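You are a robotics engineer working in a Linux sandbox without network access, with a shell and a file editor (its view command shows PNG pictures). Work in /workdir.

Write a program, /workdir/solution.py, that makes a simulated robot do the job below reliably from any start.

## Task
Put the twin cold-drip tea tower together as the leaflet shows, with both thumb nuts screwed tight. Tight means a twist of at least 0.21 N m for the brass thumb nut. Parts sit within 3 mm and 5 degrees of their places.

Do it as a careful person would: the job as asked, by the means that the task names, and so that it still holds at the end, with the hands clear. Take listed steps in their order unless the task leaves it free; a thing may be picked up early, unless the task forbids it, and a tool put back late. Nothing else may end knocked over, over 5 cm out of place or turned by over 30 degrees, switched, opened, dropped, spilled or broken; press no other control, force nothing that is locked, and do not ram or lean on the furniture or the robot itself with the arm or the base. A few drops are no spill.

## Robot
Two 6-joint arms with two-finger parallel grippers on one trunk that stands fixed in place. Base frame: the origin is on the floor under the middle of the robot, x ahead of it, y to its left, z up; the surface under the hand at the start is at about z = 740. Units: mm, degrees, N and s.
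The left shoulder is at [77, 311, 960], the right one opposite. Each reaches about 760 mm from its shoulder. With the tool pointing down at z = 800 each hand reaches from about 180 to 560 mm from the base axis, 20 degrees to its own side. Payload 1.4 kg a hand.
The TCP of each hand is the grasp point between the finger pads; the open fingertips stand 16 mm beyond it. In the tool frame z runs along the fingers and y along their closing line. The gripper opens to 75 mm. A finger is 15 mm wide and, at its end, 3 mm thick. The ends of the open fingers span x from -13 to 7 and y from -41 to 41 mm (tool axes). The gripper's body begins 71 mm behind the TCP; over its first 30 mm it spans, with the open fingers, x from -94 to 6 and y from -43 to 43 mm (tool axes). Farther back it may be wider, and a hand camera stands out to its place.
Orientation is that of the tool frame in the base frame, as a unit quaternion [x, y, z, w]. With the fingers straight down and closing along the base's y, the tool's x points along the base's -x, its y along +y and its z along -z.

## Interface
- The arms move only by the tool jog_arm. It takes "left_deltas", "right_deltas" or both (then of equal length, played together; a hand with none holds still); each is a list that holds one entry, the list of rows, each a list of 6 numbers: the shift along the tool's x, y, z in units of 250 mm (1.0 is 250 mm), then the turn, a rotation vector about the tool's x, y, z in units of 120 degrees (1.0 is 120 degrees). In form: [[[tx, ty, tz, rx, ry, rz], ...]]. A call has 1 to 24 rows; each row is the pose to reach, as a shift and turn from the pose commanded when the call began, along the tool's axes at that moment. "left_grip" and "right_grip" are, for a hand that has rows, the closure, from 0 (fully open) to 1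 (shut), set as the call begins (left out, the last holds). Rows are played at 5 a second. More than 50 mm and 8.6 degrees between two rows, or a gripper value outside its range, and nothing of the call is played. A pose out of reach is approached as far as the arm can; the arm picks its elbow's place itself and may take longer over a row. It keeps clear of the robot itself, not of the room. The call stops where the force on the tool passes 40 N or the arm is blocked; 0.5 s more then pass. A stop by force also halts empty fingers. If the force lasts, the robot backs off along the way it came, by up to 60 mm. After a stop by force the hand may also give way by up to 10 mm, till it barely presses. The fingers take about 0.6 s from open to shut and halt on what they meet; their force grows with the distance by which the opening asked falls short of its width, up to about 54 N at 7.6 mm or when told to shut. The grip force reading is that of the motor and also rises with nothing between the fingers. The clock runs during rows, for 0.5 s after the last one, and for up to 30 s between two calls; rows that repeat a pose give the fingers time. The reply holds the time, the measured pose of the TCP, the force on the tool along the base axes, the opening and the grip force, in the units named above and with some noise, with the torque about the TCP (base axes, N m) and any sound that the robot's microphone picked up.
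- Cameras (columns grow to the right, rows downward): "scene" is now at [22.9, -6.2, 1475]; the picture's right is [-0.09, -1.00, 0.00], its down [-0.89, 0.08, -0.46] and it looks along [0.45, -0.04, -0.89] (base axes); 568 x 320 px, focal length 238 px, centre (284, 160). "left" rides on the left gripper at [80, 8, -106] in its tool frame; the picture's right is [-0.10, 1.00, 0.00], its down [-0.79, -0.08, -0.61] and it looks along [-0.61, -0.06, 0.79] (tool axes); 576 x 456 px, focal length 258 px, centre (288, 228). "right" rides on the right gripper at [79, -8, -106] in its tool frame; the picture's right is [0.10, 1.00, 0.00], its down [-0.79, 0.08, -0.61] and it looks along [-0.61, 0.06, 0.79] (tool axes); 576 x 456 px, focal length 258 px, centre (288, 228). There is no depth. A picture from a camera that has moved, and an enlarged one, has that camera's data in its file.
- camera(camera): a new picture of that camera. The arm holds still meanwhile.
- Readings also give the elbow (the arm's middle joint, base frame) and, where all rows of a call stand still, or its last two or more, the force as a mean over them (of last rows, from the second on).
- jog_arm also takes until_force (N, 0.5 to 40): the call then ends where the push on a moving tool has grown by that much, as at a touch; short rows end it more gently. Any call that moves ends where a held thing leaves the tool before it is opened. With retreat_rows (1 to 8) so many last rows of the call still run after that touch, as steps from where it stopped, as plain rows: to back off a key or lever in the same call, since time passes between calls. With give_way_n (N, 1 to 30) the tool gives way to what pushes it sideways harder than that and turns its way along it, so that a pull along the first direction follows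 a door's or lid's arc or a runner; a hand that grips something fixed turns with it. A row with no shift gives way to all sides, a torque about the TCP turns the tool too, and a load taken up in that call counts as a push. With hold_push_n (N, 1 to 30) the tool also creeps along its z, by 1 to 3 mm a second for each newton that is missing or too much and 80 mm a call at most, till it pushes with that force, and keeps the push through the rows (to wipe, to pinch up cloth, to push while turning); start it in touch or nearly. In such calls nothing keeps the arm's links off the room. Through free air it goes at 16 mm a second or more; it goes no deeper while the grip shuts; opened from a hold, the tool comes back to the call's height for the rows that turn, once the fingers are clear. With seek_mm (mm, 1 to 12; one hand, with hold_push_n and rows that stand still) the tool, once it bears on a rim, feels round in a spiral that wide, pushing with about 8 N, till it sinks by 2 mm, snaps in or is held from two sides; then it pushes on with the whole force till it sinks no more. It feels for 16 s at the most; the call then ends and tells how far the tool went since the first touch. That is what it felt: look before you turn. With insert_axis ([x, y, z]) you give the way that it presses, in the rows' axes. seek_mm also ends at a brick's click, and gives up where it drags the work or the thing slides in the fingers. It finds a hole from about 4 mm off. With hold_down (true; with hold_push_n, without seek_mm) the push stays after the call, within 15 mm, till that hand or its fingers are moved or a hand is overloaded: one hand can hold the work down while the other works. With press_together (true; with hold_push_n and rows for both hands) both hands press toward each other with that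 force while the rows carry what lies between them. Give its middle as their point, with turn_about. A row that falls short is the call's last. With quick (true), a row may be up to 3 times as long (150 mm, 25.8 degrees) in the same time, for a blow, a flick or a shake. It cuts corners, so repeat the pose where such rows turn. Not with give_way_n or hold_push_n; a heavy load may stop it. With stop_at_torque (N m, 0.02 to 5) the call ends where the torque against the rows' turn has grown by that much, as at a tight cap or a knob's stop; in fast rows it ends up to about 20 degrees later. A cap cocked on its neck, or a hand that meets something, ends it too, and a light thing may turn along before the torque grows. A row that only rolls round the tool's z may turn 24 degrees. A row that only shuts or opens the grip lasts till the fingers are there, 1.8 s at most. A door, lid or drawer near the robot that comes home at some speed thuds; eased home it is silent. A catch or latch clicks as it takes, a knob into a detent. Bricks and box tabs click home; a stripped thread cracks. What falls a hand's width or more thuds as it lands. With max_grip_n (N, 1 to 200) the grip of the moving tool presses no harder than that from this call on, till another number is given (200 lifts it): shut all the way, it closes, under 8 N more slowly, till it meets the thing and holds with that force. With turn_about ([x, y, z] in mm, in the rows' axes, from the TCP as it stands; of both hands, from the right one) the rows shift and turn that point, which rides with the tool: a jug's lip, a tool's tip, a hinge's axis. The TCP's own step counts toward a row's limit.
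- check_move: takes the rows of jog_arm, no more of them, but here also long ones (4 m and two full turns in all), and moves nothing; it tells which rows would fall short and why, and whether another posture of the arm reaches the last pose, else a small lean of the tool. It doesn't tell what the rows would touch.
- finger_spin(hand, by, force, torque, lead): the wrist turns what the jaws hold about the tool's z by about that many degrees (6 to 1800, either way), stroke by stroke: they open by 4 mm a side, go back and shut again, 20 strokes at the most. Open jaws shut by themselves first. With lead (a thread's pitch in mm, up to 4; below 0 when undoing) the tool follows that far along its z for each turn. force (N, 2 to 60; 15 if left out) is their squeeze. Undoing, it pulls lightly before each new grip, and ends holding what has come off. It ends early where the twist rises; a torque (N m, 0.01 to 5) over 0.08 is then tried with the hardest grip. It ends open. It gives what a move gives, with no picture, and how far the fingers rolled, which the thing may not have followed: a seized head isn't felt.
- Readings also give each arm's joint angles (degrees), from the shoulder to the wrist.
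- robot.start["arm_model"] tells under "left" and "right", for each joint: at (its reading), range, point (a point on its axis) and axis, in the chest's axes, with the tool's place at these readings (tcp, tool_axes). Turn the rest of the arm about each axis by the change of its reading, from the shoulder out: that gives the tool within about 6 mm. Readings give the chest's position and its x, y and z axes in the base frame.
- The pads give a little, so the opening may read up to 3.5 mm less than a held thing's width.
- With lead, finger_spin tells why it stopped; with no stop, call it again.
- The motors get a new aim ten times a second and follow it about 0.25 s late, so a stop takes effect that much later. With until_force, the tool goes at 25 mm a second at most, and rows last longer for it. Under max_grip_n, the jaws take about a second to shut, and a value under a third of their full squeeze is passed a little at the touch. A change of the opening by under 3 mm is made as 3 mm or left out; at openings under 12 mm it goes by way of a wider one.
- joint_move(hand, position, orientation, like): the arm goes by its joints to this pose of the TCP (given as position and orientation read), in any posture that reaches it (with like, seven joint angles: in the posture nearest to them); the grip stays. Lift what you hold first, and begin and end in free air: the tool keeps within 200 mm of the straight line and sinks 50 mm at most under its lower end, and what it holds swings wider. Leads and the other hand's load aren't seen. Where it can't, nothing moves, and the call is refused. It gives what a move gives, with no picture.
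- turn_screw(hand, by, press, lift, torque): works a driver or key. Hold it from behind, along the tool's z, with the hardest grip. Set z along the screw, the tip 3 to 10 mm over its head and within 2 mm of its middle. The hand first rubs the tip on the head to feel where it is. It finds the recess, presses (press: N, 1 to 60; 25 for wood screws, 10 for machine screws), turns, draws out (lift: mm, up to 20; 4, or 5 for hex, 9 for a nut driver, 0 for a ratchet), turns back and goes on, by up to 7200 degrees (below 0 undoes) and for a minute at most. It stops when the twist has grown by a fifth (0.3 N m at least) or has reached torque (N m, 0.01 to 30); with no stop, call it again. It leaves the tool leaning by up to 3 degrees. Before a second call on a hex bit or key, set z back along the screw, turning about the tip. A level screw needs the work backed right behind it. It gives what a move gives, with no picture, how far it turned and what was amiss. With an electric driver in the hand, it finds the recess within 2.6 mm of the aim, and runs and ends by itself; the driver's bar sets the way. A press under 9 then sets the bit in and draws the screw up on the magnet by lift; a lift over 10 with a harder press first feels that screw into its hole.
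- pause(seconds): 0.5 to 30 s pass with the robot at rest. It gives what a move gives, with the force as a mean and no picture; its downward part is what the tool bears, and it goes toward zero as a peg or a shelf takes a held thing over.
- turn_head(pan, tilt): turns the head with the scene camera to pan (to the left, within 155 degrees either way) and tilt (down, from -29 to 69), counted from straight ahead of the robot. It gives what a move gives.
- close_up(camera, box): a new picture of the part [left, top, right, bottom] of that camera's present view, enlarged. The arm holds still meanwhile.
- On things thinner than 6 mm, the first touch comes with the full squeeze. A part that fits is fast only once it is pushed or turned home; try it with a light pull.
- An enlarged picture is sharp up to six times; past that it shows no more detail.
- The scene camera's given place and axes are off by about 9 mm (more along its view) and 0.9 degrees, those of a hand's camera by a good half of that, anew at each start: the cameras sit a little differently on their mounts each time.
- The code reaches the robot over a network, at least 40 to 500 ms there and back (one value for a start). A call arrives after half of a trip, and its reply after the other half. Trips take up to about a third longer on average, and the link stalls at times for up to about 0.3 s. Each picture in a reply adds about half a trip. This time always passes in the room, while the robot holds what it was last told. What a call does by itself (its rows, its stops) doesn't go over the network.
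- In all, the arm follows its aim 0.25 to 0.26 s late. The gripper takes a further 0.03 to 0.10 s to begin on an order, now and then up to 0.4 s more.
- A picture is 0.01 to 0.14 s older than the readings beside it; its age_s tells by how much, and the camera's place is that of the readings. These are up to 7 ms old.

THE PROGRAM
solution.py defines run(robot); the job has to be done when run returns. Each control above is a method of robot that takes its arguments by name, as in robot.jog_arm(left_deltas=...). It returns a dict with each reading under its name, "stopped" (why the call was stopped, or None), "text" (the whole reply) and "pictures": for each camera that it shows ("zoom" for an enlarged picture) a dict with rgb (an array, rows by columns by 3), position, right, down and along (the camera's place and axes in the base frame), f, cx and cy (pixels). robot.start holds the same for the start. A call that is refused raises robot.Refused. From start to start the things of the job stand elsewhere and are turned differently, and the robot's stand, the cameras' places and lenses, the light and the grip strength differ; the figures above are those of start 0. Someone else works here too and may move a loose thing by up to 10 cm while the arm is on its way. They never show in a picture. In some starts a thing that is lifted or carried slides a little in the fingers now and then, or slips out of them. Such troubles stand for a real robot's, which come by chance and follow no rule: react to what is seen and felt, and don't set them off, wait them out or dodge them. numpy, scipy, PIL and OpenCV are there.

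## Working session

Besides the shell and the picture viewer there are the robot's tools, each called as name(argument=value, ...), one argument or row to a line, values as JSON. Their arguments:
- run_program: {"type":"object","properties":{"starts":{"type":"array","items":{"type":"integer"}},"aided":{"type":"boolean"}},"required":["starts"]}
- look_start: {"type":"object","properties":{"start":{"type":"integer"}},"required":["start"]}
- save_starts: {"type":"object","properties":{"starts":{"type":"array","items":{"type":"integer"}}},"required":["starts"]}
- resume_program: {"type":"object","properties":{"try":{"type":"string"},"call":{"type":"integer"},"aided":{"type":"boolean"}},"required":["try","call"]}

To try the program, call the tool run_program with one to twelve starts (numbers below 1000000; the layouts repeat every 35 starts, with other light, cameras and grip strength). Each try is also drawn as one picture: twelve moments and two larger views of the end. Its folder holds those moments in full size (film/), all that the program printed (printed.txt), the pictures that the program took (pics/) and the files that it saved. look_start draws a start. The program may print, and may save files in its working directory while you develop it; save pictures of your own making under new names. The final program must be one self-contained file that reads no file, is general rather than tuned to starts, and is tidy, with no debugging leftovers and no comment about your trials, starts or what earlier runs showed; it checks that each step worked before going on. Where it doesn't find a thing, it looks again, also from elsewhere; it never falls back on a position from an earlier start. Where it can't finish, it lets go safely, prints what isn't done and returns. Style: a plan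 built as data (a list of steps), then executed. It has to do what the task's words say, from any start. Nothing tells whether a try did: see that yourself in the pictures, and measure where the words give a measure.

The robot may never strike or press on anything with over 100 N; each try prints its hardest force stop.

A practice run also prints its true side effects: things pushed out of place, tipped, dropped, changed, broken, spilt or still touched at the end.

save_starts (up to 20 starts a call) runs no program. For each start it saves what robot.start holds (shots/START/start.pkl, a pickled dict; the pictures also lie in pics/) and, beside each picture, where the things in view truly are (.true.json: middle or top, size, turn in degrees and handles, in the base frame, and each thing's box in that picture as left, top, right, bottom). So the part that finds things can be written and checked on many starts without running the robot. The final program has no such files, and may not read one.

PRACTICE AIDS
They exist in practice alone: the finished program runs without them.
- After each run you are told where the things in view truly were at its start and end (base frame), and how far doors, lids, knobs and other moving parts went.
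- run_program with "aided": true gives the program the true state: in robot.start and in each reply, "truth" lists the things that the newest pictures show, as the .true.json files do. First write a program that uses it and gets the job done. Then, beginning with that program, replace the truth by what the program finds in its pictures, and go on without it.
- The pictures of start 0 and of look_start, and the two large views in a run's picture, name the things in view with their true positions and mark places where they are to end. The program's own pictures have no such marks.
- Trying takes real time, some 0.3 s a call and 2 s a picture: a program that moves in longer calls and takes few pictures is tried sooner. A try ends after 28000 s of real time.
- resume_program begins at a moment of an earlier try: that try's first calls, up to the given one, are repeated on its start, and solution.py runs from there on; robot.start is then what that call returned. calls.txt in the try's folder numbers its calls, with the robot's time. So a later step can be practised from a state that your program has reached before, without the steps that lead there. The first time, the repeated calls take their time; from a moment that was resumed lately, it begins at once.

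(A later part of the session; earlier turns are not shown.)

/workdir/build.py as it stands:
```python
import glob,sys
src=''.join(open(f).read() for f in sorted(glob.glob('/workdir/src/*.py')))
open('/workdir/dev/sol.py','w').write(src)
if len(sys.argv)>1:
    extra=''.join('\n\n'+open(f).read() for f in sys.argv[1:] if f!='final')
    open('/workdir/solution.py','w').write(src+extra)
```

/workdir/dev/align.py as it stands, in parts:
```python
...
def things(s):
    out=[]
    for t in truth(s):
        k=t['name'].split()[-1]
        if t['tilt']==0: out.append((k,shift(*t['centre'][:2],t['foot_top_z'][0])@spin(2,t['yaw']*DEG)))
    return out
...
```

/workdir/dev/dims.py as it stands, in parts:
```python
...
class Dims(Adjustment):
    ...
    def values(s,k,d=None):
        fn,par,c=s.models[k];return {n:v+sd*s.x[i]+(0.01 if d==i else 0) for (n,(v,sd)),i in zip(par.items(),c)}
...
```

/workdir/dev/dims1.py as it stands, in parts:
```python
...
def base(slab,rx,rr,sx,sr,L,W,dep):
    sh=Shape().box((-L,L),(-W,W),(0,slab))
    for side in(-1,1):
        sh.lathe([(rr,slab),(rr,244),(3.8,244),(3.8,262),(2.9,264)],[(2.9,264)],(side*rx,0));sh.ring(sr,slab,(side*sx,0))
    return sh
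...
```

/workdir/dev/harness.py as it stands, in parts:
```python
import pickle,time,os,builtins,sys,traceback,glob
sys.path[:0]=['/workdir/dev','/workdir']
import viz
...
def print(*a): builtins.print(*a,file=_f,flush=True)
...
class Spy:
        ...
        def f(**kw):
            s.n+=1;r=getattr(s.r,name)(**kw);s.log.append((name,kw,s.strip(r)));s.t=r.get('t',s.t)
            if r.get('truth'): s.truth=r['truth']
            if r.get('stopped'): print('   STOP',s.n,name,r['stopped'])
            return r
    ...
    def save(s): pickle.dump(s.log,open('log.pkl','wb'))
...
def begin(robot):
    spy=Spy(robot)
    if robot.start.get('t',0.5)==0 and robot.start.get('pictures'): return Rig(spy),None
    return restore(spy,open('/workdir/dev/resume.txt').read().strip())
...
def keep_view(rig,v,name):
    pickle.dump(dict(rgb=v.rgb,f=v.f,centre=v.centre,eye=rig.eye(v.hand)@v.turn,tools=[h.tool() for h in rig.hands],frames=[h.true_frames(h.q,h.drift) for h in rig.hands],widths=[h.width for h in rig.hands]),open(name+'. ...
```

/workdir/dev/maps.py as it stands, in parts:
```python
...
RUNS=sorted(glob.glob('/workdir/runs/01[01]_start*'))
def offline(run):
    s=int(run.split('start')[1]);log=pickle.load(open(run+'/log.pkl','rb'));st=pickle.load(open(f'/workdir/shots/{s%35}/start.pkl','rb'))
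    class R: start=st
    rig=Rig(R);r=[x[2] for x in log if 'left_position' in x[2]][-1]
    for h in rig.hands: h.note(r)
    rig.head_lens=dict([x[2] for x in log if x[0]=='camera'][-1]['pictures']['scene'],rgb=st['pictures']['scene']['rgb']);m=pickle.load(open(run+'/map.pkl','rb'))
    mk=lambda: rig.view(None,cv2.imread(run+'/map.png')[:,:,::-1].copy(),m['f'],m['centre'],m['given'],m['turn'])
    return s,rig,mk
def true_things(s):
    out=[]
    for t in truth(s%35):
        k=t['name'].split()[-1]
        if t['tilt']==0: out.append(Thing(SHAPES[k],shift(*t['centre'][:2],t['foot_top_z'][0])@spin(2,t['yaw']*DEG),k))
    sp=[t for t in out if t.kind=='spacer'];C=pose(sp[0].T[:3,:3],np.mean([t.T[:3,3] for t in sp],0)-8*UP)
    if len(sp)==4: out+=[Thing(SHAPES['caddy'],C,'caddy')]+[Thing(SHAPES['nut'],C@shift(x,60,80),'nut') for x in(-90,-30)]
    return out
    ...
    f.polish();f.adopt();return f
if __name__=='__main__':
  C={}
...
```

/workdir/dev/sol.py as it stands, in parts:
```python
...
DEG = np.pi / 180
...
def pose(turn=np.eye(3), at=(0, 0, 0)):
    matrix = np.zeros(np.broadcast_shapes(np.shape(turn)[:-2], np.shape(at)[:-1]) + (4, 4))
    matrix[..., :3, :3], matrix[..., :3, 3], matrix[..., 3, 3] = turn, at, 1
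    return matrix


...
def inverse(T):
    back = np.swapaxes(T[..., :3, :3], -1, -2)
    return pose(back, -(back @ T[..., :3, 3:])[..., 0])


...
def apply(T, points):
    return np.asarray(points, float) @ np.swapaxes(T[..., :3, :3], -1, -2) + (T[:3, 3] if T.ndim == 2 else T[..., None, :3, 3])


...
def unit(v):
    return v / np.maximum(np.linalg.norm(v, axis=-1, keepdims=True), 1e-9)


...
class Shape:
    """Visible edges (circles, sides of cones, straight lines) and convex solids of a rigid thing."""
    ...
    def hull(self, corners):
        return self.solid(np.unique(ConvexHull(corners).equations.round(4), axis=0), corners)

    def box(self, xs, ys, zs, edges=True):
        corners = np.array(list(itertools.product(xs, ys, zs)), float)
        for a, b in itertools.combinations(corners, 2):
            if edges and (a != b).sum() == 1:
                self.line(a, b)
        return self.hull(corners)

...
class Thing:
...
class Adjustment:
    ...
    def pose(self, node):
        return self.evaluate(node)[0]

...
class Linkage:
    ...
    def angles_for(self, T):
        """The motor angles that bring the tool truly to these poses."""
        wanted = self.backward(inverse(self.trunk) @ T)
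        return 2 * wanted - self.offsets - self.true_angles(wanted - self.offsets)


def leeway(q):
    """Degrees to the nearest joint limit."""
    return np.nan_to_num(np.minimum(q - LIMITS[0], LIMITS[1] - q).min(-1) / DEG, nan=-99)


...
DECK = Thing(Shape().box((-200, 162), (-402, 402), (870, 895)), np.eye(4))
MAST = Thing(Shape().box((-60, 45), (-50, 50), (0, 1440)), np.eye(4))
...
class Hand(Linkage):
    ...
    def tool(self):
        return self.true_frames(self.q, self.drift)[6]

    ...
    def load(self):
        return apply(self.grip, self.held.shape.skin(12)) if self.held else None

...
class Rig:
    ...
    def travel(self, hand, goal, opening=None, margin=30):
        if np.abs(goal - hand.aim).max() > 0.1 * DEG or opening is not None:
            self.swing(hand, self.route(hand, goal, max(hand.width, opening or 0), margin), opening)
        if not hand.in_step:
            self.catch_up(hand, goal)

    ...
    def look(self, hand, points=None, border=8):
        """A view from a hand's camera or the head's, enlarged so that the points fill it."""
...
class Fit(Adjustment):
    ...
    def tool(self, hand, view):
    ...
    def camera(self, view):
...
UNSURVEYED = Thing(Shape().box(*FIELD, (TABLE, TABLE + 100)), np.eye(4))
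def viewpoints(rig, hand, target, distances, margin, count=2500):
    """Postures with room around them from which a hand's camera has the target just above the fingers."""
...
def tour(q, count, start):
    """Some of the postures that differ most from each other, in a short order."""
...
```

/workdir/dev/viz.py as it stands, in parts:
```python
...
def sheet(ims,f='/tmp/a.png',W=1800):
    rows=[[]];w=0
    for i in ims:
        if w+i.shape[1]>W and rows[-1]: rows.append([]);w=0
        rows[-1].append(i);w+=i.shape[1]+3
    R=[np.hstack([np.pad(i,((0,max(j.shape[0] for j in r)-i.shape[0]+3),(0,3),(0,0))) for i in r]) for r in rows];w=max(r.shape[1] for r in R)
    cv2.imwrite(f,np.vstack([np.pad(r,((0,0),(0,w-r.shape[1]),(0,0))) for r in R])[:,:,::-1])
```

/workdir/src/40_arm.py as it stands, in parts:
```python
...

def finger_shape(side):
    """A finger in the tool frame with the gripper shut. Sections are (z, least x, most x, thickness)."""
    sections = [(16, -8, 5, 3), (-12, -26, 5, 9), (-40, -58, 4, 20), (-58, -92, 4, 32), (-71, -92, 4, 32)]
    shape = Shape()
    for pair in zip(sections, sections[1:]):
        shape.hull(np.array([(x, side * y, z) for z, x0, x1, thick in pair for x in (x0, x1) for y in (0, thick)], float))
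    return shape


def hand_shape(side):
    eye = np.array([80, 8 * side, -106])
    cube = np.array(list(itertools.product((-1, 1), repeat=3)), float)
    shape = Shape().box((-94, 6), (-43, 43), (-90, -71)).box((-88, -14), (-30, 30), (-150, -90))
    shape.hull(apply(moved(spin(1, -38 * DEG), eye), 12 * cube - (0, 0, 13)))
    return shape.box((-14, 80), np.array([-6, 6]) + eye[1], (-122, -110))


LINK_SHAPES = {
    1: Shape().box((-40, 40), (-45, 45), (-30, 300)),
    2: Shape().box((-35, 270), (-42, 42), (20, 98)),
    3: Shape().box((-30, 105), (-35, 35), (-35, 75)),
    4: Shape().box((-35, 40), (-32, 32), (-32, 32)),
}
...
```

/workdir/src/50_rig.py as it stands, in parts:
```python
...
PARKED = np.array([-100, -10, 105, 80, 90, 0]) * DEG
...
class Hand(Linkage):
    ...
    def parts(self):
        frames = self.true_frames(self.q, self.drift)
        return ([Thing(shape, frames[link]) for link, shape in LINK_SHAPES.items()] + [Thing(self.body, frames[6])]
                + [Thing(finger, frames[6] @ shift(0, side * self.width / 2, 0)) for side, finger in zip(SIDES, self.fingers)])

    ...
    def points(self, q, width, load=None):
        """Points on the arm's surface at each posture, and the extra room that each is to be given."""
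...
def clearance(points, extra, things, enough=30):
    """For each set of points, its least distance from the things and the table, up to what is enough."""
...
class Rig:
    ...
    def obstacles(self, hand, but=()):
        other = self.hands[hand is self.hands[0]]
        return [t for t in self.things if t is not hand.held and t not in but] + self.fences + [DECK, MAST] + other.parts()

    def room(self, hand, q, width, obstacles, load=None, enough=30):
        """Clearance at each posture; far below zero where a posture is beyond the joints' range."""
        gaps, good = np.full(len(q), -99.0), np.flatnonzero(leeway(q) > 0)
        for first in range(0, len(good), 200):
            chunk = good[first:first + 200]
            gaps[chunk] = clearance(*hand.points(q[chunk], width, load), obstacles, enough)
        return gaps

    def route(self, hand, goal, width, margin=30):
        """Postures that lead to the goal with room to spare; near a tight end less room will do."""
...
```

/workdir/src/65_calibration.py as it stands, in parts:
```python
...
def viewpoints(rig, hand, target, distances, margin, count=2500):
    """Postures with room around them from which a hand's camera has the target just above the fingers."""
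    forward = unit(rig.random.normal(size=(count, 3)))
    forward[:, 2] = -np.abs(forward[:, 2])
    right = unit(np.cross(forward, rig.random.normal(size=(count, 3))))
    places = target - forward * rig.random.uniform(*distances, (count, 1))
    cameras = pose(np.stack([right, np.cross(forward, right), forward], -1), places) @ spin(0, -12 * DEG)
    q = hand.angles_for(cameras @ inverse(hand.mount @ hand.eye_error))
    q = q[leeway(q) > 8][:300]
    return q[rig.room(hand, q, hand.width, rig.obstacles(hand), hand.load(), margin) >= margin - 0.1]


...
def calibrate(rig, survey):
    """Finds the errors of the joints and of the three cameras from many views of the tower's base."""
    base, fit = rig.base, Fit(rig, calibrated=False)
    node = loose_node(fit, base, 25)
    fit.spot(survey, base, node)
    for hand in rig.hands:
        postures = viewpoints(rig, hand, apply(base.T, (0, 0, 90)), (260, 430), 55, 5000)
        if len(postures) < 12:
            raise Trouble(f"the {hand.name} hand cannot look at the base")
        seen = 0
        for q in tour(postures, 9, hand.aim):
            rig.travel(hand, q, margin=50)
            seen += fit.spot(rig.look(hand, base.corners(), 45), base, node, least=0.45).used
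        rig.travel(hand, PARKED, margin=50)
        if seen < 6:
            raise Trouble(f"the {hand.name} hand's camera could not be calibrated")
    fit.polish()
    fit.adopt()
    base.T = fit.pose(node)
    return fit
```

View /tmp/a.png

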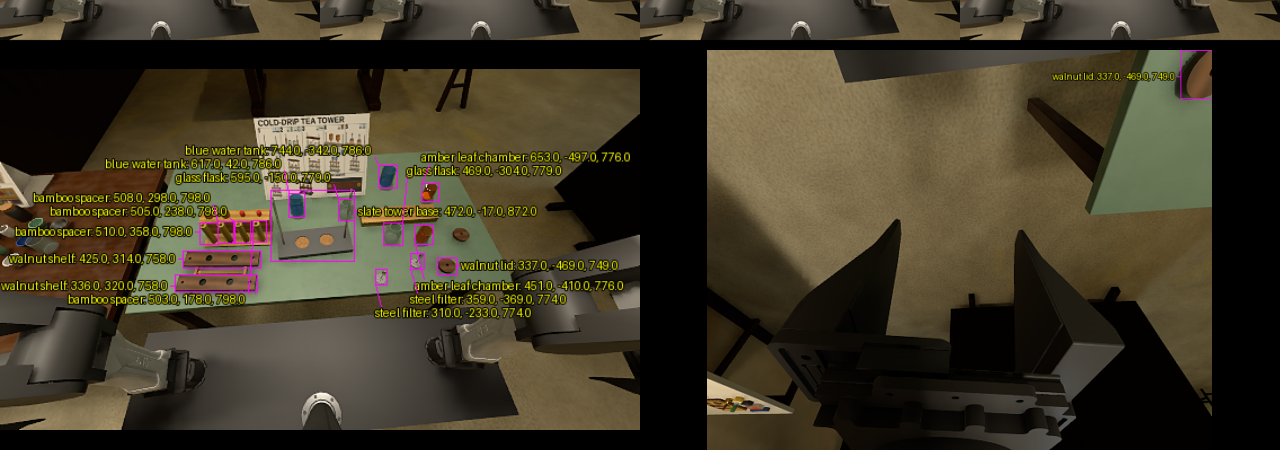

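```bash
cd /workdir && python3 - <<'E'
p='/workdir/src/50_rig.py';s=open(p).read()
s=s.replace("+ self.fences + [DECK, MAST] + other.parts()","+ self.fences + other.parts()")
s=s.replace('''            gaps[chunk] = clearance(*hand.points(q[chunk], width, load), obstacles, enough)
''','''            points, extra = hand.points(q[chunk], width, load)
            beyond_elbow = len(hand.skins[0][1])
            from_trunk = clearance(points[:, beyond_elbow:], extra[beyond_elbow:], [DECK, MAST], enough)
            gaps[chunk] = np.minimum(clearance(points, extra, obstacles, enough), from_trunk)
''')
open(p,'w').write(s)
E
python3 build.py dev/harness.py dev/x2.py
cat > dev/t_vp.py <<'E'
from maps import *
for run in RUNS[:14]:
    s,rig,mk=offline(run);rig.things=[t for t in true_things(s) if t.kind=='base'];rig.base=rig.things[0];rig.fences=[UNSURVEYED]
    for h in rig.hands:
        h.aim=h.q;t=time.time();q=viewpoints(rig,h,apply(rig.base.T,(0,0,90)),(260,430),55,5000);t1=time.time()-t;n=[]
        for g in list(tour(q,9,h.aim))+[PARKED]:
            try: n.append(len(rig.route(h,g,75,50)))
            except Trouble: n.append(0)
            h.aim=g
        print(s,h.name,len(q),(q.std(0)/DEG).round(),n,'%.1f %.1f'%(t1,time.time()-t))
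E
export OPENBLAS_NUM_THREADS=1; cd dev; python3 t_vp.py
```

```text
0 left 32 [20. 19. 20. 16. 26. 67.] [1, 1, 2, 2, 1, 1, 2, 2, 1, 1] 0.1 0.3
0 right 77 [19. 18. 21. 19. 27. 64.] [1, 1, 1, 1, 1, 1, 1, 1, 1, 1] 0.1 0.2
3 left 7 [24. 28. 14.  8. 25. 81.] [1, 2, 2, 2, 1, 1, 1, 1, 1, 1] 0.1 0.3
3 right 11 [23. 11.  7.  3. 21. 53.] [1, 1, 1, 1, 1, 1, 1, 1, 1, 1] 0.1 0.2
13 left 42 [18. 25. 23. 17. 22. 71.] [1, 1, 1, 2, 2, 2, 1, 2, 2, 1] 0.1 0.4
13 right 49 [24. 18. 14. 11. 23. 59.] [1, 2, 1, 1, 2, 1, 1, 1, 1, 2] 0.1 0.3
21 left 23 [23. 20. 17. 12. 26. 78.] [1, 1, 1, 1, 2, 1, 1, 1, 1, 1] 0.1 0.2
21 right 21 [30. 16. 14.  9. 29. 58.] [1, 2, 2, 2, 2, 1, 1, 2, 2, 1] 0.1 0.5
24 left 36 [21. 16. 21. 15. 26. 72.] [1, 1, 1, 1, 2, 2, 2, 2, 2, 2] 0.1 0.5
24 right 66 [26. 19. 18. 17. 31. 62.] [1, 2, 1, 1, 1, 1, 2, 1, 1, 2] 0.1 0.3
27 left 28 [22. 19.  9.  7. 21. 69.] [1, 1, 1, 2, 2, 1, 1, 1, 1, 1] 0.1 0.3
27 right 56 [11. 15. 21. 18. 16. 68.] [1, 1, 1, 1, 1, 1, 1, 1, 1, 1] 0.1 0.2
39 left 77 [22. 16. 19. 17. 29. 66.] [1, 1, 1, 2, 1, 1, 1, 3, 1, 1] 0.1 0.4
39 right 55 [24. 18. 24. 20. 32. 61.] [1, 1, 2, 1, 2, 1, 2, 2, 2, 2] 0.1 0.3
41 left 73 [19. 14. 19. 17. 26. 68.] [1, 1, 1, 1, 2, 2, 1, 1, 1, 1] 0.1 0.2
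41 right 28 [26. 19. 20. 16. 31. 78.] [1, 1, 2, 1, 2, 1, 1, 1, 1, 1] 0.1 0.2
45 left 25 [18. 17. 20. 17. 24. 75.] [1, 2, 1, 1, 1, 1, 1, 1, 2, 1] 0.1 0.2
45 right 24 [27. 24. 17.  7. 24. 70.] [1, 2, 1, 1, 1, 2, 2, 2, 2, 2] 0.1 0.3
5 left 35 [24. 16. 16. 12. 25. 66.] [1, 2, 1, 1, 1, 2, 1, 2, 1, 1] 0.1 0.3
5 right 43 [25. 16. 19. 14. 31. 68.] [1, 2, 1, 2, 1, 1, 2, 1, 2, 1] 0.1 0.3
55 left 47 [19. 19. 23. 18. 27. 70.] [1, 1, 2, 1, 1, 3, 2, 1, 1, 1] 0.1 0.5
55 right 77 [20. 20. 25. 21. 28. 59.] [1, 1, 1, 1, 2, 1, 1, 1, 1, 1] 0.1 0.2
58 left 68 [18. 20. 19. 15. 24. 68.] [1, 1, 2, 2, 2, 2, 1, 1, 1, 1] 0.1 0.4
58 right 53 [17. 19. 27. 24. 27. 70.] [1, 1, 1, 1, 1, 1, 1, 1, 1, 1] 0.1 0.2
61 left 43 [21. 18. 22. 17. 27. 63.] [1, 1, 2, 1, 2, 2, 1, 2, 2, 1] 0.1 0.6
61 right 93 [23. 16. 22. 20. 29. 61.] [1, 1, 1, 1, 2, 1, 1, 1, 2, 1] 0.1 0.4
8 left 33 [21. 18. 20. 15. 27. 70.] [1, 1, 2, 1, 1, 2, 1, 1, 2, 1] 0.1 0.2
8 right 46 [28. 16. 17. 13. 30. 60.] [1, 1, 1, 1, 1, 1, 1, 1, 2, 1] 0.1 0.2
```

```bash
cd /workdir && sed -i 's/np.minimum(clearance(points, extra, obstacles, enough), from_trunk)/np.minimum(clearance(points, extra, obstacles, enough), 2 * from_trunk)/' src/50_rig.py && sed -i 's/q = q\[leeway(q) > 8\]\[:300\]/q = q[leeway(q) > 6]/; s/(260, 430), 55, 5000)/(240, 450), 50, 9000)/; s/margin=50/margin=45/' src/65_calibration.py && python3 build.py dev/harness.py dev/x2.py
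```

```text
(no output)
```

run_program(
  starts=[11,3],
  aided=true,
)

```text
start 11: the program ran to its end; ended at 122 s after 59 calls; force stops 0; side effects: none; picture: runs/013_start11/film.png
truly, at the start (base frame, mm): slate tower base middle [472.0, -17.0, 872.0], turned 93.0 degrees; walnut shelf middle [336.0, 320.0, 758.0], turned -94.0 degrees; walnut shelf middle [425.0, 314.0, 758.0], turned -94.0 degrees; bamboo spacer middle [510.0, 358.0, 798.0], turned -92.0 degrees; bamboo spacer middle [505.0, 238.0, 798.0], turned -92.0 degrees; glass flask middle [595.0, -150.0, 779.0], turned 27.0 degrees; amber leaf chamber middle [451.0, -410.0, 776.0], turned 167.0 degrees; steel filter middle [359.0, -369.0, 774.0], turned -171.0 degrees; blue water tank middle [617.0, 42.0, 786.0], turned -75.0 degrees; walnut lid middle [337.0, -469.0, 749.0], turned -88.0 degrees; bamboo spacer middle [508.0, 298.0, 798.0], turned -92.0 degrees; bamboo spacer middle [503.0, 178.0, 798.0], turned -92.0 degrees; glass flask middle [469.0, -304.0, 779.0], turned 23.0 degrees; amber leaf chamber middle [653.0, -497.0, 776.0], turned -156.0 degrees; steel filter middle [310.0, -233.0, 774.0], turned -118.0 degrees; blue water tank middle [744.0, -342.0, 786.0], turned 68.0 degrees
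truly, at the end (base frame, mm): slate tower base middle [472.0, -17.0, 872.0], turned 93.0 degrees; walnut shelf middle [336.0, 320.0, 758.0], turned -94.0 degrees; walnut shelf middle [425.0, 314.0, 758.0], turned -94.0 degrees; bamboo spacer middle [510.0, 358.0, 798.0], turned -92.0 degrees; bamboo spacer middle [505.0, 238.0, 798.0], turned -92.0 degrees; glass flask middle [595.0, -150.0, 779.0], turned 27.0 degrees; amber leaf chamber middle [451.0, -410.0, 776.0], turned 167.0 degrees; steel filter middle [359.0, -369.0, 774.0], turned -171.0 degrees; blue water tank middle [617.0, 42.0, 786.0], turned -75.0 degrees; walnut lid middle [337.0, -469.0, 749.0], turned -88.0 degrees; bamboo spacer middle [508.0, 298.0, 798.0], turned -92.0 degrees; bamboo spacer middle [503.0, 178.0, 798.0], turned -92.0 degrees; glass flask middle [469.0, -304.0, 779.0], turned 23.0 degrees; amber leaf chamber middle [653.0, -497.0, 776.0], turned -156.0 degrees; steel filter middle [310.0, -233.0, 774.0], turned -118.0 degrees; blue water tank middle [744.0, -342.0, 786.0], turned 68.0 degrees

start 3: the program ran to its end; ended at 126 s after 64 calls; force stops 0; side effects: none; picture: runs/013_start3/film.png
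truly, at the start (base frame, mm): slate tower base middle [247.0, -32.0, 872.0], turned -78.0 degrees; walnut shelf middle [223.0, 289.0, 758.0], turned -79.0 degrees; walnut shelf middle [311.0, 306.0, 758.0], turned -79.0 degrees; bamboo spacer middle [424.0, 252.0, 798.0], turned -84.0 degrees; bamboo spacer middle [436.0, 133.0, 798.0], turned -84.0 degrees; glass flask middle [295.0, -236.0, 779.0], turned 100.0 degrees; amber leaf chamber middle [398.0, -605.0, 763.0], turned 0.0 degrees; steel filter middle [191.0, -216.0, 774.0], turned -122.0 degrees; blue water tank middle [481.0, -61.0, 786.0], turned -66.0 degrees; walnut lid middle [181.0, -424.0, 749.0], turned 169.0 degrees; drip needle middle [495.0, 139.0, 790.0], turned -84.0 degrees; bamboo spacer middle [430.0, 193.0, 798.0], turned -84.0 degrees; bamboo spacer middle [442.0, 73.0, 798.0], turned -84.0 degrees; glass flask middle [594.0, -482.0, 779.0], turned -105.0 degrees; amber leaf chamber middle [499.0, -400.0, 776.0], turned -95.0 degrees; steel filter middle [282.0, -472.0, 774.0], turned -101.0 degrees
truly, at the end (base frame, mm): slate tower base middle [247.0, -32.0, 872.0], turned -78.0 degrees; walnut shelf middle [223.0, 289.0, 758.0], turned -79.0 degrees; walnut shelf middle [311.0, 306.0, 758.0], turned -79.0 degrees; bamboo spacer middle [424.0, 252.0, 798.0], turned -84.0 degrees; bamboo spacer middle [436.0, 133.0, 798.0], turned -84.0 degrees; glass flask middle [295.0, -236.0, 779.0], turned 100.0 degrees; amber leaf chamber middle [398.0, -605.0, 763.0], turned 0.0 degrees; steel filter middle [191.0, -216.0, 774.0], turned -122.0 degrees; blue water tank middle [481.0, -61.0, 786.0], turned -66.0 degrees; walnut lid middle [181.0, -424.0, 749.0], turned 169.0 degrees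; drip needle middle [495.0, 139.0, 790.0], turned -84.0 degrees; bamboo spacer middle [430.0, 193.0, 798.0], turned -84.0 degrees; bamboo spacer middle [442.0, 73.0, 798.0], turned -84.0 degrees; glass flask middle [594.0, -482.0, 779.0], turned -105.0 degrees; amber leaf chamber middle [499.0, -400.0, 776.0], turned -95.0 degrees; steel filter middle [282.0, -472.0, 774.0], turned -101.0 degrees
```

```bash
cd /workdir && cat runs/013_start*/out.txt
```

```text
[#12 t15 real12]
[#12 t15 real14] [497.72 -23.99 740.     0.     0.    92.03]
[#53 t119 real78] [np.float64(0.89), np.float64(0.85), np.float64(0.76), np.float64(0.88), np.float64(0.88), np.float64(0.77), np.float64(0.85), np.float64(0.86), np.float64(0.73), np.float64(0.85), np.float64(0.72), np.float64(0.76), np.float64(0.81), np.float64(0.8), np.float64(0.79), np.float64(0.8), np.float64(0.8), np.float64(0.76), np.float64(0.79)] [479.48 -15.65 740.     0.     0.    92.74] head [ -1.82   4.89 -12.11  -0.85  -0.49  -0.31]
left [ 0.26 -0.3  -0.32  3.54  1.42 -1.32] [ 80.28 298.69 956.97  -0.01  -0.29   0.  ] [-3.14 -3.45 -0.46 -0.19  0.31  0.53] [0.   0.04 0.08 0.21 0.36 0.  ]
right [ 0.09  0.39 -0.06 -1.28  0.06  1.22] [  63.12 -299.69  963.08   -0.25   -0.83    0.  ] [ 1.52 -0.31 -0.86  0.23 -0.62 -0.51] [0.   0.04 0.08 0.23 0.26 0.  ]
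   base [472.0, -17.0, 872.0] [7.48 1.35 0.  ]
   shelf [336.0, 320.0, 758.0] [ 5.48  1.8  -1.46]
   shelf [425.0, 314.0, 758.0] [ 6.44  1.47 -1.83]
   spacer [510.0, 358.0, 798.0] [7.01 1.52 0.  ]
   spacer [505.0, 238.0, 798.0] [5.57 1.69 0.  ]
   flask [595.0, -150.0, 779.0] [5.65 2.23 0.53]
   chamber [451.0, -410.0, 776.0] [ 7.72  0.16 -1.77]
   filter [359.0, -369.0, 774.0] [ 8.22 -0.77 -0.69]
   tank [617.0, 42.0, 786.0] [ 7.52  1.47 -1.6 ]
   lid [337.0, -469.0, 749.0] [ 7.28 -0.45  0.45]
   spacer [508.0, 298.0, 798.0] [5.79 1.6  0.  ]
   spacer [503.0, 178.0, 798.0] [4.35 1.78 0.  ]
   flask [469.0, -304.0, 779.0] [5.8  1.65 0.56]
   chamber [653.0, -497.0, 776.0] [ 8.32  0.97 -1.69]
   filter [310.0, -233.0, 774.0] [ 8.27 -0.32 -0.72]
   tank [744.0, -342.0, 786.0] [ 6.33  1.54 -1.07]
CK surveyed [#59 t119 real96]
[#12 t15 real14]
[#12 t15 real17] [251.73 -33.71 740.     0.     0.   101.7 ]
[#58 t122 real86] [np.float64(0.92), np.float64(0.83), np.float64(0.8), np.float64(0.89), np.float64(0.68), np.float64(0.9), np.float64(0.87), np.float64(0.56), np.float64(0.67), np.float64(0.69), np.float64(0.83), np.float64(0.89), np.float64(0.82), np.float64(0.86), np.float64(0.83), np.float64(0.85), np.float64(0.83), np.float64(0.83), np.float64(0.83)] [249.53 -36.25 740.     0.     0.   101.63] head [-1.5  -4.36 -6.13 -0.41  0.12  0.12]
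left [ 0.18  0.36 -0.58 -2.5  -1.21 -1.69] [ 52.14 298.53 961.62   0.42  -0.96   0.  ] [ 0.87 -2.11 -1.65 -0.02  0.05  0.08] [0.   0.05 0.08 0.15 0.69 0.  ]
right [ 0.08 -0.26  0.21 -0.5   0.91 -2.4 ] [  60.79 -298.88  958.95    0.01   -0.79    0.  ] [ 2.12 -2.82  5.14  0.23  0.1  -0.25] [0.   0.04 0.1  0.2  0.45 0.  ]
   base [247.0, -32.0, 872.0] [ 2.53 -4.25  0.  ]
   shelf [223.0, 289.0, 758.0] [ 2.23 -5.38  1.63]
   shelf [311.0, 306.0, 758.0] [ 3.37 -4.24 -1.37]
   spacer [424.0, 252.0, 798.0] [ 2.45 -4.19  0.  ]
   spacer [436.0, 133.0, 798.0] [ 2.79 -4.56  0.  ]
   flask [295.0, -236.0, 779.0] [ 0.3  -3.73  0.53]
   chamber [398.0, -605.0, 763.0] [101.72 199.94  11.08]
   filter [191.0, -216.0, 774.0] [ 2.15 -4.83 -0.71]
   tank [481.0, -61.0, 786.0] [ 1.37 -4.52 -0.64]
   lid [181.0, -424.0, 749.0] [52.11 95.05  0.47]
   needle [495.0, 139.0, 790.0] [ 3.47 -4.39  0.5 ]
   spacer [430.0, 193.0, 798.0] [ 2.62 -4.88  0.  ]
   spacer [442.0, 73.0, 798.0] [ 2.96 -4.24  0.  ]
   flask [594.0, -482.0, 779.0] [-0.87 -4.7   0.5 ]
   chamber [499.0, -400.0, 776.0] [ 0.72 -5.06 -1.92]
   filter [282.0, -472.0, 774.0] [ 1.21 -5.2  -0.7 ]
CK surveyed [#64 t122 real104]
```

```bash
cd /workdir && echo /workdir/runs/013_start11/ck_0059.pkl > dev/resume.txt && cat > dev/x3.py <<'E'
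def run(robot):
    rig,_=begin(robot);spy=rig.robot;L,R=rig.hands
    try:
        eye=rig.eye(None)[:3,3];P=np.array([270,30,1130.]);d=unit(P-eye);k=0
        z=unit(np.cross(d,[1,0,0]));z*=np.sign(z[1]);w=np.cross(z,d)
        for name,M in(('side',np.c_[np.cross(d,z),d,z]),('side2',np.c_[np.cross(-d,z),-d,z]),('camside',np.c_[-d,np.cross(z,-d),z]),('back',np.c_[d,np.cross(z,d),z])):
            T=pose(M,P);q=R.angles_for(T);print(name,q/DEG,leeway(q))
            if leeway(q)<2: continue
            rig.travel(R,q,opening=75 if k!=1 else 0);k+=1
            keep_view(rig,rig.look(None,apply(R.tool(),[(-110,-70,-230),(110,70,-230),(-110,70,30),(110,-70,30),(110,70,30),(-110,-70,30)])),'g_'+name)
            keep_view(rig,rig.look(None,apply(R.tool(),[(-40,-50,-30),(20,50,-30),(-40,50,20),(20,-50,20)])),'t_'+name)
            keep_view(rig,rig.look(R),'own_'+name)
            keep_view(rig,rig.look(None),'all_'+name)
            if name=='side':
                for j,qq in enumerate(tour(viewpoints(rig,L,apply(R.tool(),(-20,0,-70)),(230,330),30,4000),4,L.aim)):
                    rig.travel(L,qq);keep_view(rig,rig.look(L,apply(R.tool(),list(itertools.product((-100,100),(-60,60),(-170,20))))),'l_%d'%j)
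                rig.travel(L,PARKED)
        rig.travel(R,PARKED)
        for j,qq in enumerate(tour(viewpoints(rig,L,np.array([160,150,880.]),(200,330),30,9000),4,L.aim)):
            rig.travel(L,qq);keep_view(rig,rig.look(L),'d_%d'%j)
    except Exception: print(traceback.format_exc())
    finally: spy.save()
E
python3 build.py dev/harness.py dev/x3.py
```

```text
(no output)
```

resume_program(
  try="013_start11",
  call=59,
)

```text
start 11: the program ran to its end; ended at 168 s after 24 calls; force stops 0; side effects: none; picture: runs/014_start11/film.png
truly, at the start (base frame, mm): slate tower base middle [472.0, -17.0, 872.0], turned 93.0 degrees; walnut shelf middle [336.0, 320.0, 758.0], turned -94.0 degrees; walnut shelf middle [425.0, 314.0, 758.0], turned -94.0 degrees; bamboo spacer middle [510.0, 358.0, 798.0], turned -92.0 degrees; bamboo spacer middle [505.0, 238.0, 798.0], turned -92.0 degrees; glass flask middle [595.0, -150.0, 779.0], turned 27.0 degrees; amber leaf chamber middle [451.0, -410.0, 776.0], turned 167.0 degrees; steel filter middle [359.0, -369.0, 774.0], turned -171.0 degrees; blue water tank middle [617.0, 42.0, 786.0], turned -75.0 degrees; walnut lid middle [337.0, -469.0, 749.0], turned -88.0 degrees; bamboo spacer middle [508.0, 298.0, 798.0], turned -92.0 degrees; bamboo spacer middle [503.0, 178.0, 798.0], turned -92.0 degrees; glass flask middle [469.0, -304.0, 779.0], turned 23.0 degrees; amber leaf chamber middle [653.0, -497.0, 776.0], turned -156.0 degrees; steel filter middle [310.0, -233.0, 774.0], turned -118.0 degrees; blue water tank middle [744.0, -342.0, 786.0], turned 68.0 degrees
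truly, at the end (base frame, mm): slate tower base middle [472.0, -17.0, 872.0], turned 93.0 degrees; walnut shelf middle [336.0, 320.0, 758.0], turned -94.0 degrees; walnut shelf middle [425.0, 314.0, 758.0], turned -94.0 degrees; bamboo spacer middle [510.0, 358.0, 798.0], turned -92.0 degrees; bamboo spacer middle [505.0, 238.0, 798.0], turned -92.0 degrees; glass flask middle [595.0, -150.0, 779.0], turned 27.0 degrees; amber leaf chamber middle [451.0, -410.0, 776.0], turned 167.0 degrees; steel filter middle [359.0, -369.0, 774.0], turned -171.0 degrees; blue water tank middle [617.0, 42.0, 786.0], turned -75.0 degrees; walnut lid middle [337.0, -469.0, 749.0], turned -88.0 degrees; bamboo spacer middle [508.0, 298.0, 798.0], turned -92.0 degrees; bamboo spacer middle [503.0, 178.0, 798.0], turned -92.0 degrees; glass flask middle [469.0, -304.0, 779.0], turned 23.0 degrees; amber leaf chamber middle [653.0, -497.0, 776.0], turned -156.0 degrees; steel filter middle [310.0, -233.0, 774.0], turned -118.0 degrees; blue water tank middle [744.0, -342.0, 786.0], turned 68.0 degrees
```

```bash
cd /workdir && cat runs/014*/out.txt; ls runs/014*/
```

```text
side [  43.77  -14.08  151.38  -55.53   44.23 -119.6 ] -1.595558640253871
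side2 [ 33.16  -7.17 133.71 -46.92  33.77  63.09] 27.77268582595927
camside [ 35.44  -0.11 143.33 -63.01  36.02 152.4 ] -34.400351255340205
back [ 40.85 -20.57 140.39 -38.55  41.35 -28.97] 34.60817478936537
all_back.pkl
all_side2.pkl
calls.txt
d_0.pkl
d_1.pkl
d_2.pkl
d_3.pkl
film
film.png
g_back.pkl
g_side2.pkl
log.pkl
out.txt
own_back.pkl
own_side2.pkl
pics
printed.txt
solution.py
t_back.pkl
t_side2.pkl
```

```bash
cd /workdir && cat > dev/g1.py <<'E'
import sys,pickle;sys.path[:0]=['/workdir/dev','/workdir']
from sol import *
from viz import *
def ld(run,n): return pickle.load(open(f'/workdir/runs/{run}/{n}.pkl','rb'))
def proj(p,X):
    v=apply(inverse(p['eye']),X.reshape(-1,3));return (v[:,:2]/v[:,2:]*p['f']+p['centre']).reshape(X.shape[:-1]+(2,))
def rect(p,T,U,V,ur,vr,k=4,gain=1.2,gamma=.55,O=(0,0,0)):
    us=np.arange(ur[0],ur[1],1/k);vs=np.arange(vr[1],vr[0],-1/k)
    X=np.array(O)+us[None,:,None]*np.array(U)+vs[:,None,None]*np.array(V);uv=proj(p,apply(T,X.reshape(-1,3)).reshape(X.shape)).astype(np.float32)
    I=cv2.remap(p['rgb'],uv[...,0],uv[...,1],cv2.INTER_CUBIC);I=np.clip(255*(I/255.)**gamma*gain,0,255).astype(np.uint8);g=5 if k>5 else 10
    for u in range(int(ur[0]),int(ur[1])):
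        for v in range(int(vr[0]),int(vr[1])):
            if u%g==0 and v%g==0: cv2.circle(I,(int((u-ur[0])*k),int((vr[1]-v)*k)),1,(255,255,0) if u%(2*g)==0 and v%(2*g)==0 else (255,0,255),-1)
    for u in range(int(ur[0]),int(ur[1])):
        if u%(2*g)==0: cv2.putText(I,str(u),(int((u-ur[0])*k)-10,12),0,.4,(255,255,255))
    for v in range(int(vr[0]),int(vr[1])):
        if v%(2*g)==0: cv2.putText(I,str(v),(0,int((vr[1]-v)*k)+4),0,.4,(255,255,255))
    return I
def wire(p,things,k=2,gamma=.55):
    I=cv2.resize(np.clip(255*(p['rgb']/255.)**gamma*1.1,0,255).astype(np.uint8),None,fx=k,fy=k,interpolation=cv2.INTER_CUBIC)
    for j,t in enumerate(things):
        for c in t.shape.corners:
            W=apply(t.T,c)
            if apply(inverse(p['eye']),W)[:,2].min()<5: continue
            h=cv2.convexHull(((proj(p,W)+.5)*k).astype(np.int32));cv2.polylines(I,[h],True,[(255,255,0),(0,255,255),(255,0,255)][j%3],1,cv2.LINE_AA)
    return I
if __name__=='__main__':
    r='014_start11';a,b=ld(r,'g_side2'),ld(r,'g_back');print(apply(inverse(a['tools'][1]),a['eye'][:3,3]),apply(inverse(b['tools'][1]),b['eye'][:3,3]),a['widths'],b['widths'])
    sheet([rect(a,a['tools'][1],(0,0,1),(1,0,0),(-230,30),(-110,120),3.3),rect(b,b['tools'][1],(0,0,1),(0,1,0),(-230,30),(-80,80),3.3,O=(-44,0,0))],W=1800)
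E
python3 dev/g1.py
```

```text
[-1.67684702e-01  4.40832861e+02 -4.80730712e+00] [-440.17622051    1.41324449   -0.79391594] [75.0, 75.0] [75.0, 0.0]
```

View /tmp/a.png

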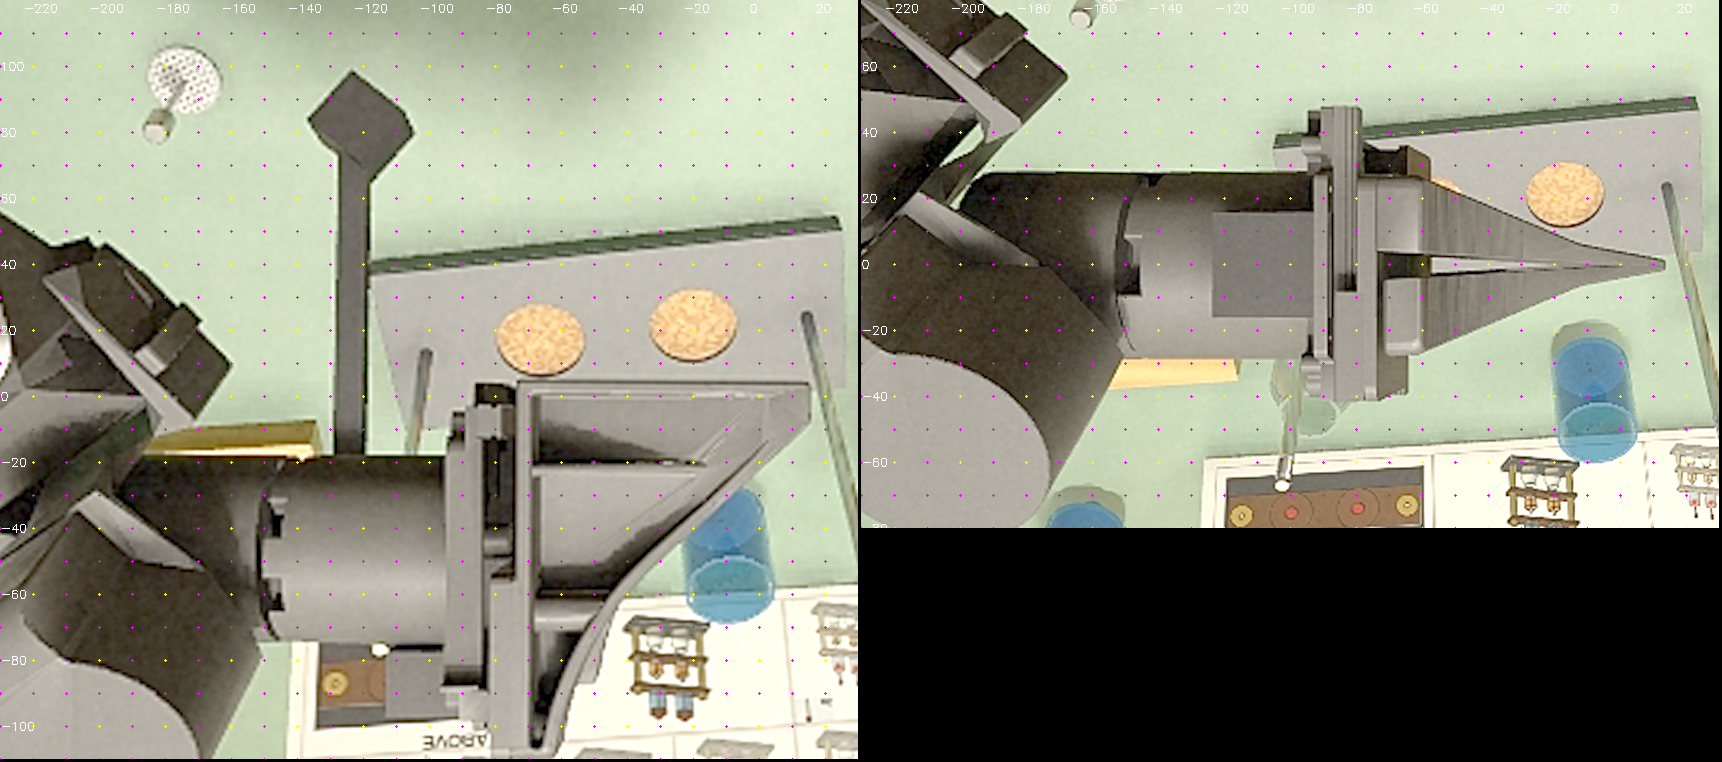

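```bash
cd /workdir && python3 - <<'E'
p='/workdir/src/40_arm.py';s=open(p).read()
a=s.index('def finger_shape');b=s.index('LINK_SHAPES =')
s=s[:a]+'''def finger_shape(side):
    """A finger in the tool frame with the gripper shut. Sections are (z, least x, most x, thickness)."""
    sections = [(16, -9, 6, 3), (-10, -24, 5, 7), (-36, -53, 5, 16), (-54, -94, 5, 25), (-68, -94, 5, 25)]
    shape = Shape()
    for pair in zip(sections, sections[1:]):
        shape.hull(np.array([(x, side * y, z) for z, x0, x1, thick in pair for x in (x0, x1) for y in (0, thick)], float))
    return shape


def hand_shape(side):
    """The gripper's body and motor, the camera's stalk and the camera."""
    shape = Shape().box((-94, 6), (-43, 43), (-90, -68)).box((-92, -16), (-29, 29), (-165, -90))
    shape.box((-16, 72), (-12, 12), (-130, -118))
    return shape.hull(np.array([(x, side * y, z) for x, z in ((80, -104), (99, -124), (84, -138), (64, -118)) for y in (-12, 22)], float))


'''+s[b:]
open(p,'w').write(s)
E
python3 build.py; cat > /tmp/g2.py <<'E'
import sys;sys.path[:0]=['/workdir/dev']
from g1 import *
r='014_start11';ims=[]
for n in('all_side2','all_back'):
    p=ld(r,n);ims.append(wire(p,[Thing(s,f[l]) for f in p['frames'] for l,s in LINK_SHAPES.items()]+[Thing(hand_shape(-1),p['tools'][1]),DECK],1.55))
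for j in range(4):
    p=ld(r,'d_%d'%j);print(p['eye'][:3,3]);ims.append(wire(p,[DECK],.77))
sheet(ims,W=1800)
E
python3 /tmp/g2.py
```

```text
[109.85301107 346.953067   939.08271563]
[ 187.06653146  138.74911146 1087.17172577]
[ 127.81448576  301.97305208 1067.9214508 ]
[ 127.72488538  301.759761   1068.00998653]
```

View /tmp/a.png

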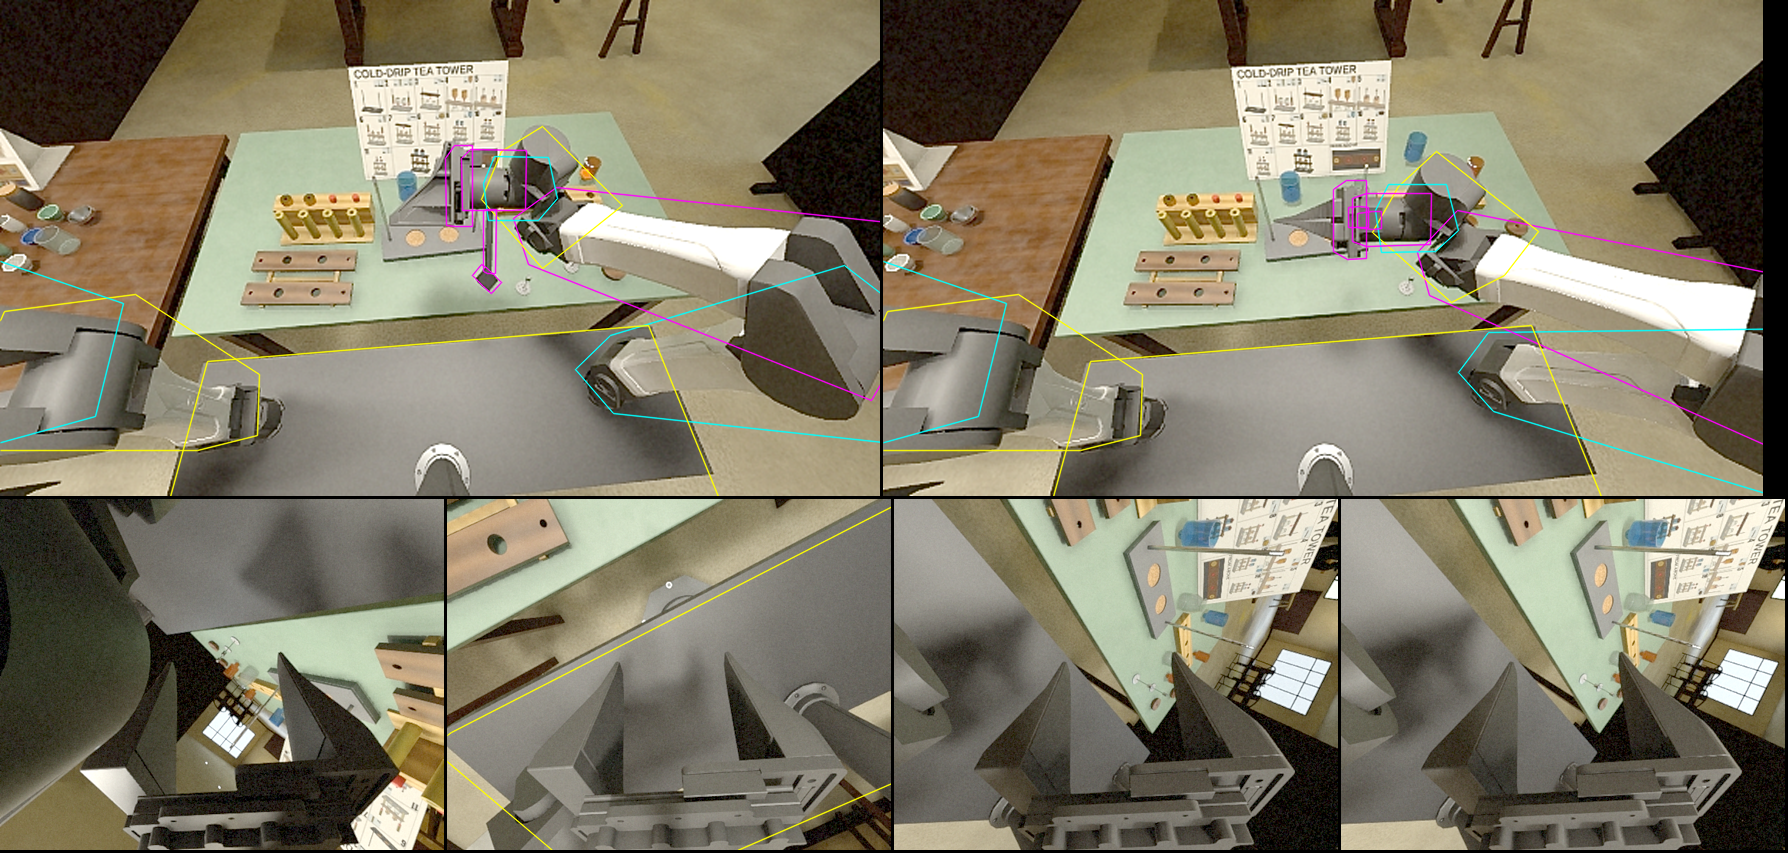

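```bash
cd /workdir && python3 - <<'E'
import pickle
log=pickle.load(open('runs/014_start11/log.pkl','rb'))
for i,(n,kw,r) in enumerate(log):
    if i>14 and n=='jog_arm': print(i,len(list(kw.values())[0][0]),r['t'],r['left_joint angles'],r['text'][:330].replace('\n',' | '))
print(log[15][2].keys())
E
```

```text
16 24 156.1 [61.5, -42.2, 0.0, 128.6, 49.7, 82.4, -64.5] t: 156.1 | left_position: [189.3, 98.4, 1041.5] | left_orientation: [0.836, 0.398, -0.051, 0.374] | left_contact_force: [0.1, 1.0, -2.9] | left_moment: [-0.11, 0.02, 0.06] | left_width: 75.0 | left_finger_force: 0.1 | left_joint angles: [61.5, -42.2, 0.0, 128.6, 49.7, 82.4, -64.5] | left_elbow: [-15.0, 438.0, 1156.1] | right_position: [27.8, -497
17 14 159.1 [100.8, -41.8, 0.0, 139.6, 68.2, 104.8, -98.4] t: 159.1 | left_position: [114.3, 132.0, 967.3] | left_orientation: [0.973, -0.148, 0.126, 0.122] | left_contact_force: [1.6, -2.0, 1.2] | left_moment: [0.06, 0.14, 0.17] | left_width: 74.8 | left_finger_force: 0.0 | left_joint angles: [100.8, -41.8, 0.0, 139.6, 68.2, 104.8, -98.4] | left_elbow: [89.1, 453.0, 1157.0] | left hand out of reach, app
19 24 163.1 [113.0, -39.3, 0.0, 137.0, 78.2, 132.7, 3.4] t: 163.1 | left_position: [133.1, 188.2, 990.6] | left_orientation: [0.753, 0.547, 0.163, 0.327] | left_contact_force: [1.2, -0.1, -0.6] | left_moment: [0.0, 0.0, -0.01] | left_width: 75.0 | left_finger_force: 0.1 | left_joint angles: [113.0, -39.3, 0.0, 137.0, 78.2, 132.7, 3.4] | left_elbow: [118.1, 434.9, 1164.0] | left hand out of reach, appro
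20 5 164.1 [113.0, -39.3, 0.0, 137.0, 78.2, 132.7, 3.4] t: 164.1 | left_position: [133.0, 188.1, 990.6] | left_orientation: [0.753, 0.547, 0.163, 0.327] | left_contact_force: [0.3, 0.1, -1.3] | left_moment: [-0.04, 0.01, 0.03] | left_width: 75.0 | left_finger_force: 0.0 | left_joint angles: [113.0, -39.3, 0.0, 137.0, 78.2, 132.7, 3.4] | left_elbow: [118.1, 434.9, 1164.0] | left hand out of reach, appr
22 24 165.7 [113.0, -39.1, 0.0, 136.9, 78.1, 132.8, 3.3] t: 165.7 | left_position: [133.1, 188.0, 990.6] | left_orientation: [0.753, 0.547, 0.164, 0.327] | left_contact_force: [0.2, 0.7, -1.0] | left_moment: [0.0, 0.01, -0.01] | left_width: 75.0 | left_finger_force: 0.1 | left_joint angles: [113.0, -39.1, 0.0, 136.9, 78.1, 132.8, 3.3] | left_elbow: [116.9, 435.1, 1164.9] | left hand out of reach, appro
23 10 167.1 [113.0, -39.1, 0.0, 136.9, 78.1, 132.8, 3.3] t: 167.1 | left_position: [133.1, 188.0, 990.6] | left_orientation: [0.753, 0.547, 0.164, 0.327] | left_contact_force: [1.1, -1.2, -0.5] | left_moment: [0.02, 0.04, 0.02] | left_width: 75.0 | left_finger_force: 0.1 | left_joint angles: [113.0, -39.1, 0.0, 136.9, 78.1, 132.8, 3.3] | left_elbow: [116.9, 435.1, 1164.9] | left hand out of reach, appr
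dict_keys(['stopped', 'text', '1.00 times; it has an f, cx and cy of its own', 'pictures'])
```

```bash
cd /workdir && python3 - <<'E'
import pickle
log=pickle.load(open('runs/014_start11/log.pkl','rb'))
for i in(17,19,22): print(log[i][2]['text'].split('\n')[8][:600],log[i][2]['stopped'])
print([k for k in log[17][2]]);print(log[16][2]['text'][-500:])
E
```

```text
left_elbow: [89.1, 453.0, 1157.0] None
left_elbow: [118.1, 434.9, 1164.0] None
left_elbow: [116.9, 435.1, 1164.9] None
['stopped', 'text', 't', 'left_position', 'left_orientation', 'left_contact_force', 'left_moment', 'left_width', 'left_finger_force', 'left_joint angles', 'left_elbow', 'left hand out of reach, approached as far as the arm can', 'right_position', 'right_orientation', 'right_contact_force', 'right_moment', 'right_width', 'right_finger_force', 'right_joint angles', 'right_elbow', "left joints allow a turn about the tool's z of", 'chest position', 'chest axes', 'head pan, tilt', 'pictures']
56.1]
right_position: [27.8, -497.1, 1015.3]
right_orientation: [0.763, 0.644, -0.033, 0.033]
right_contact_force: [0.2, 0.4, -1.6]
right_moment: [-0.04, -0.06, 0.01]
right_width: 0.0
right_finger_force: 39.1
right_joint angles: [-99.7, -10.4, 0.0, 105.3, 79.8, 89.5, -0.1]
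right_elbow: [65.2, -273.0, 1219.9]
left joints allow a turn about the tool's z of: [50.0, -200.0]
chest position: [-0.1, 0.1, 959.9]
chest axes: [[1.0, 0.0, 0.0], [0.0, 1.0, 0.0], [0.0, 0.0, 1.0]]
head pan, tilt: [-5.0, 59.0]
```

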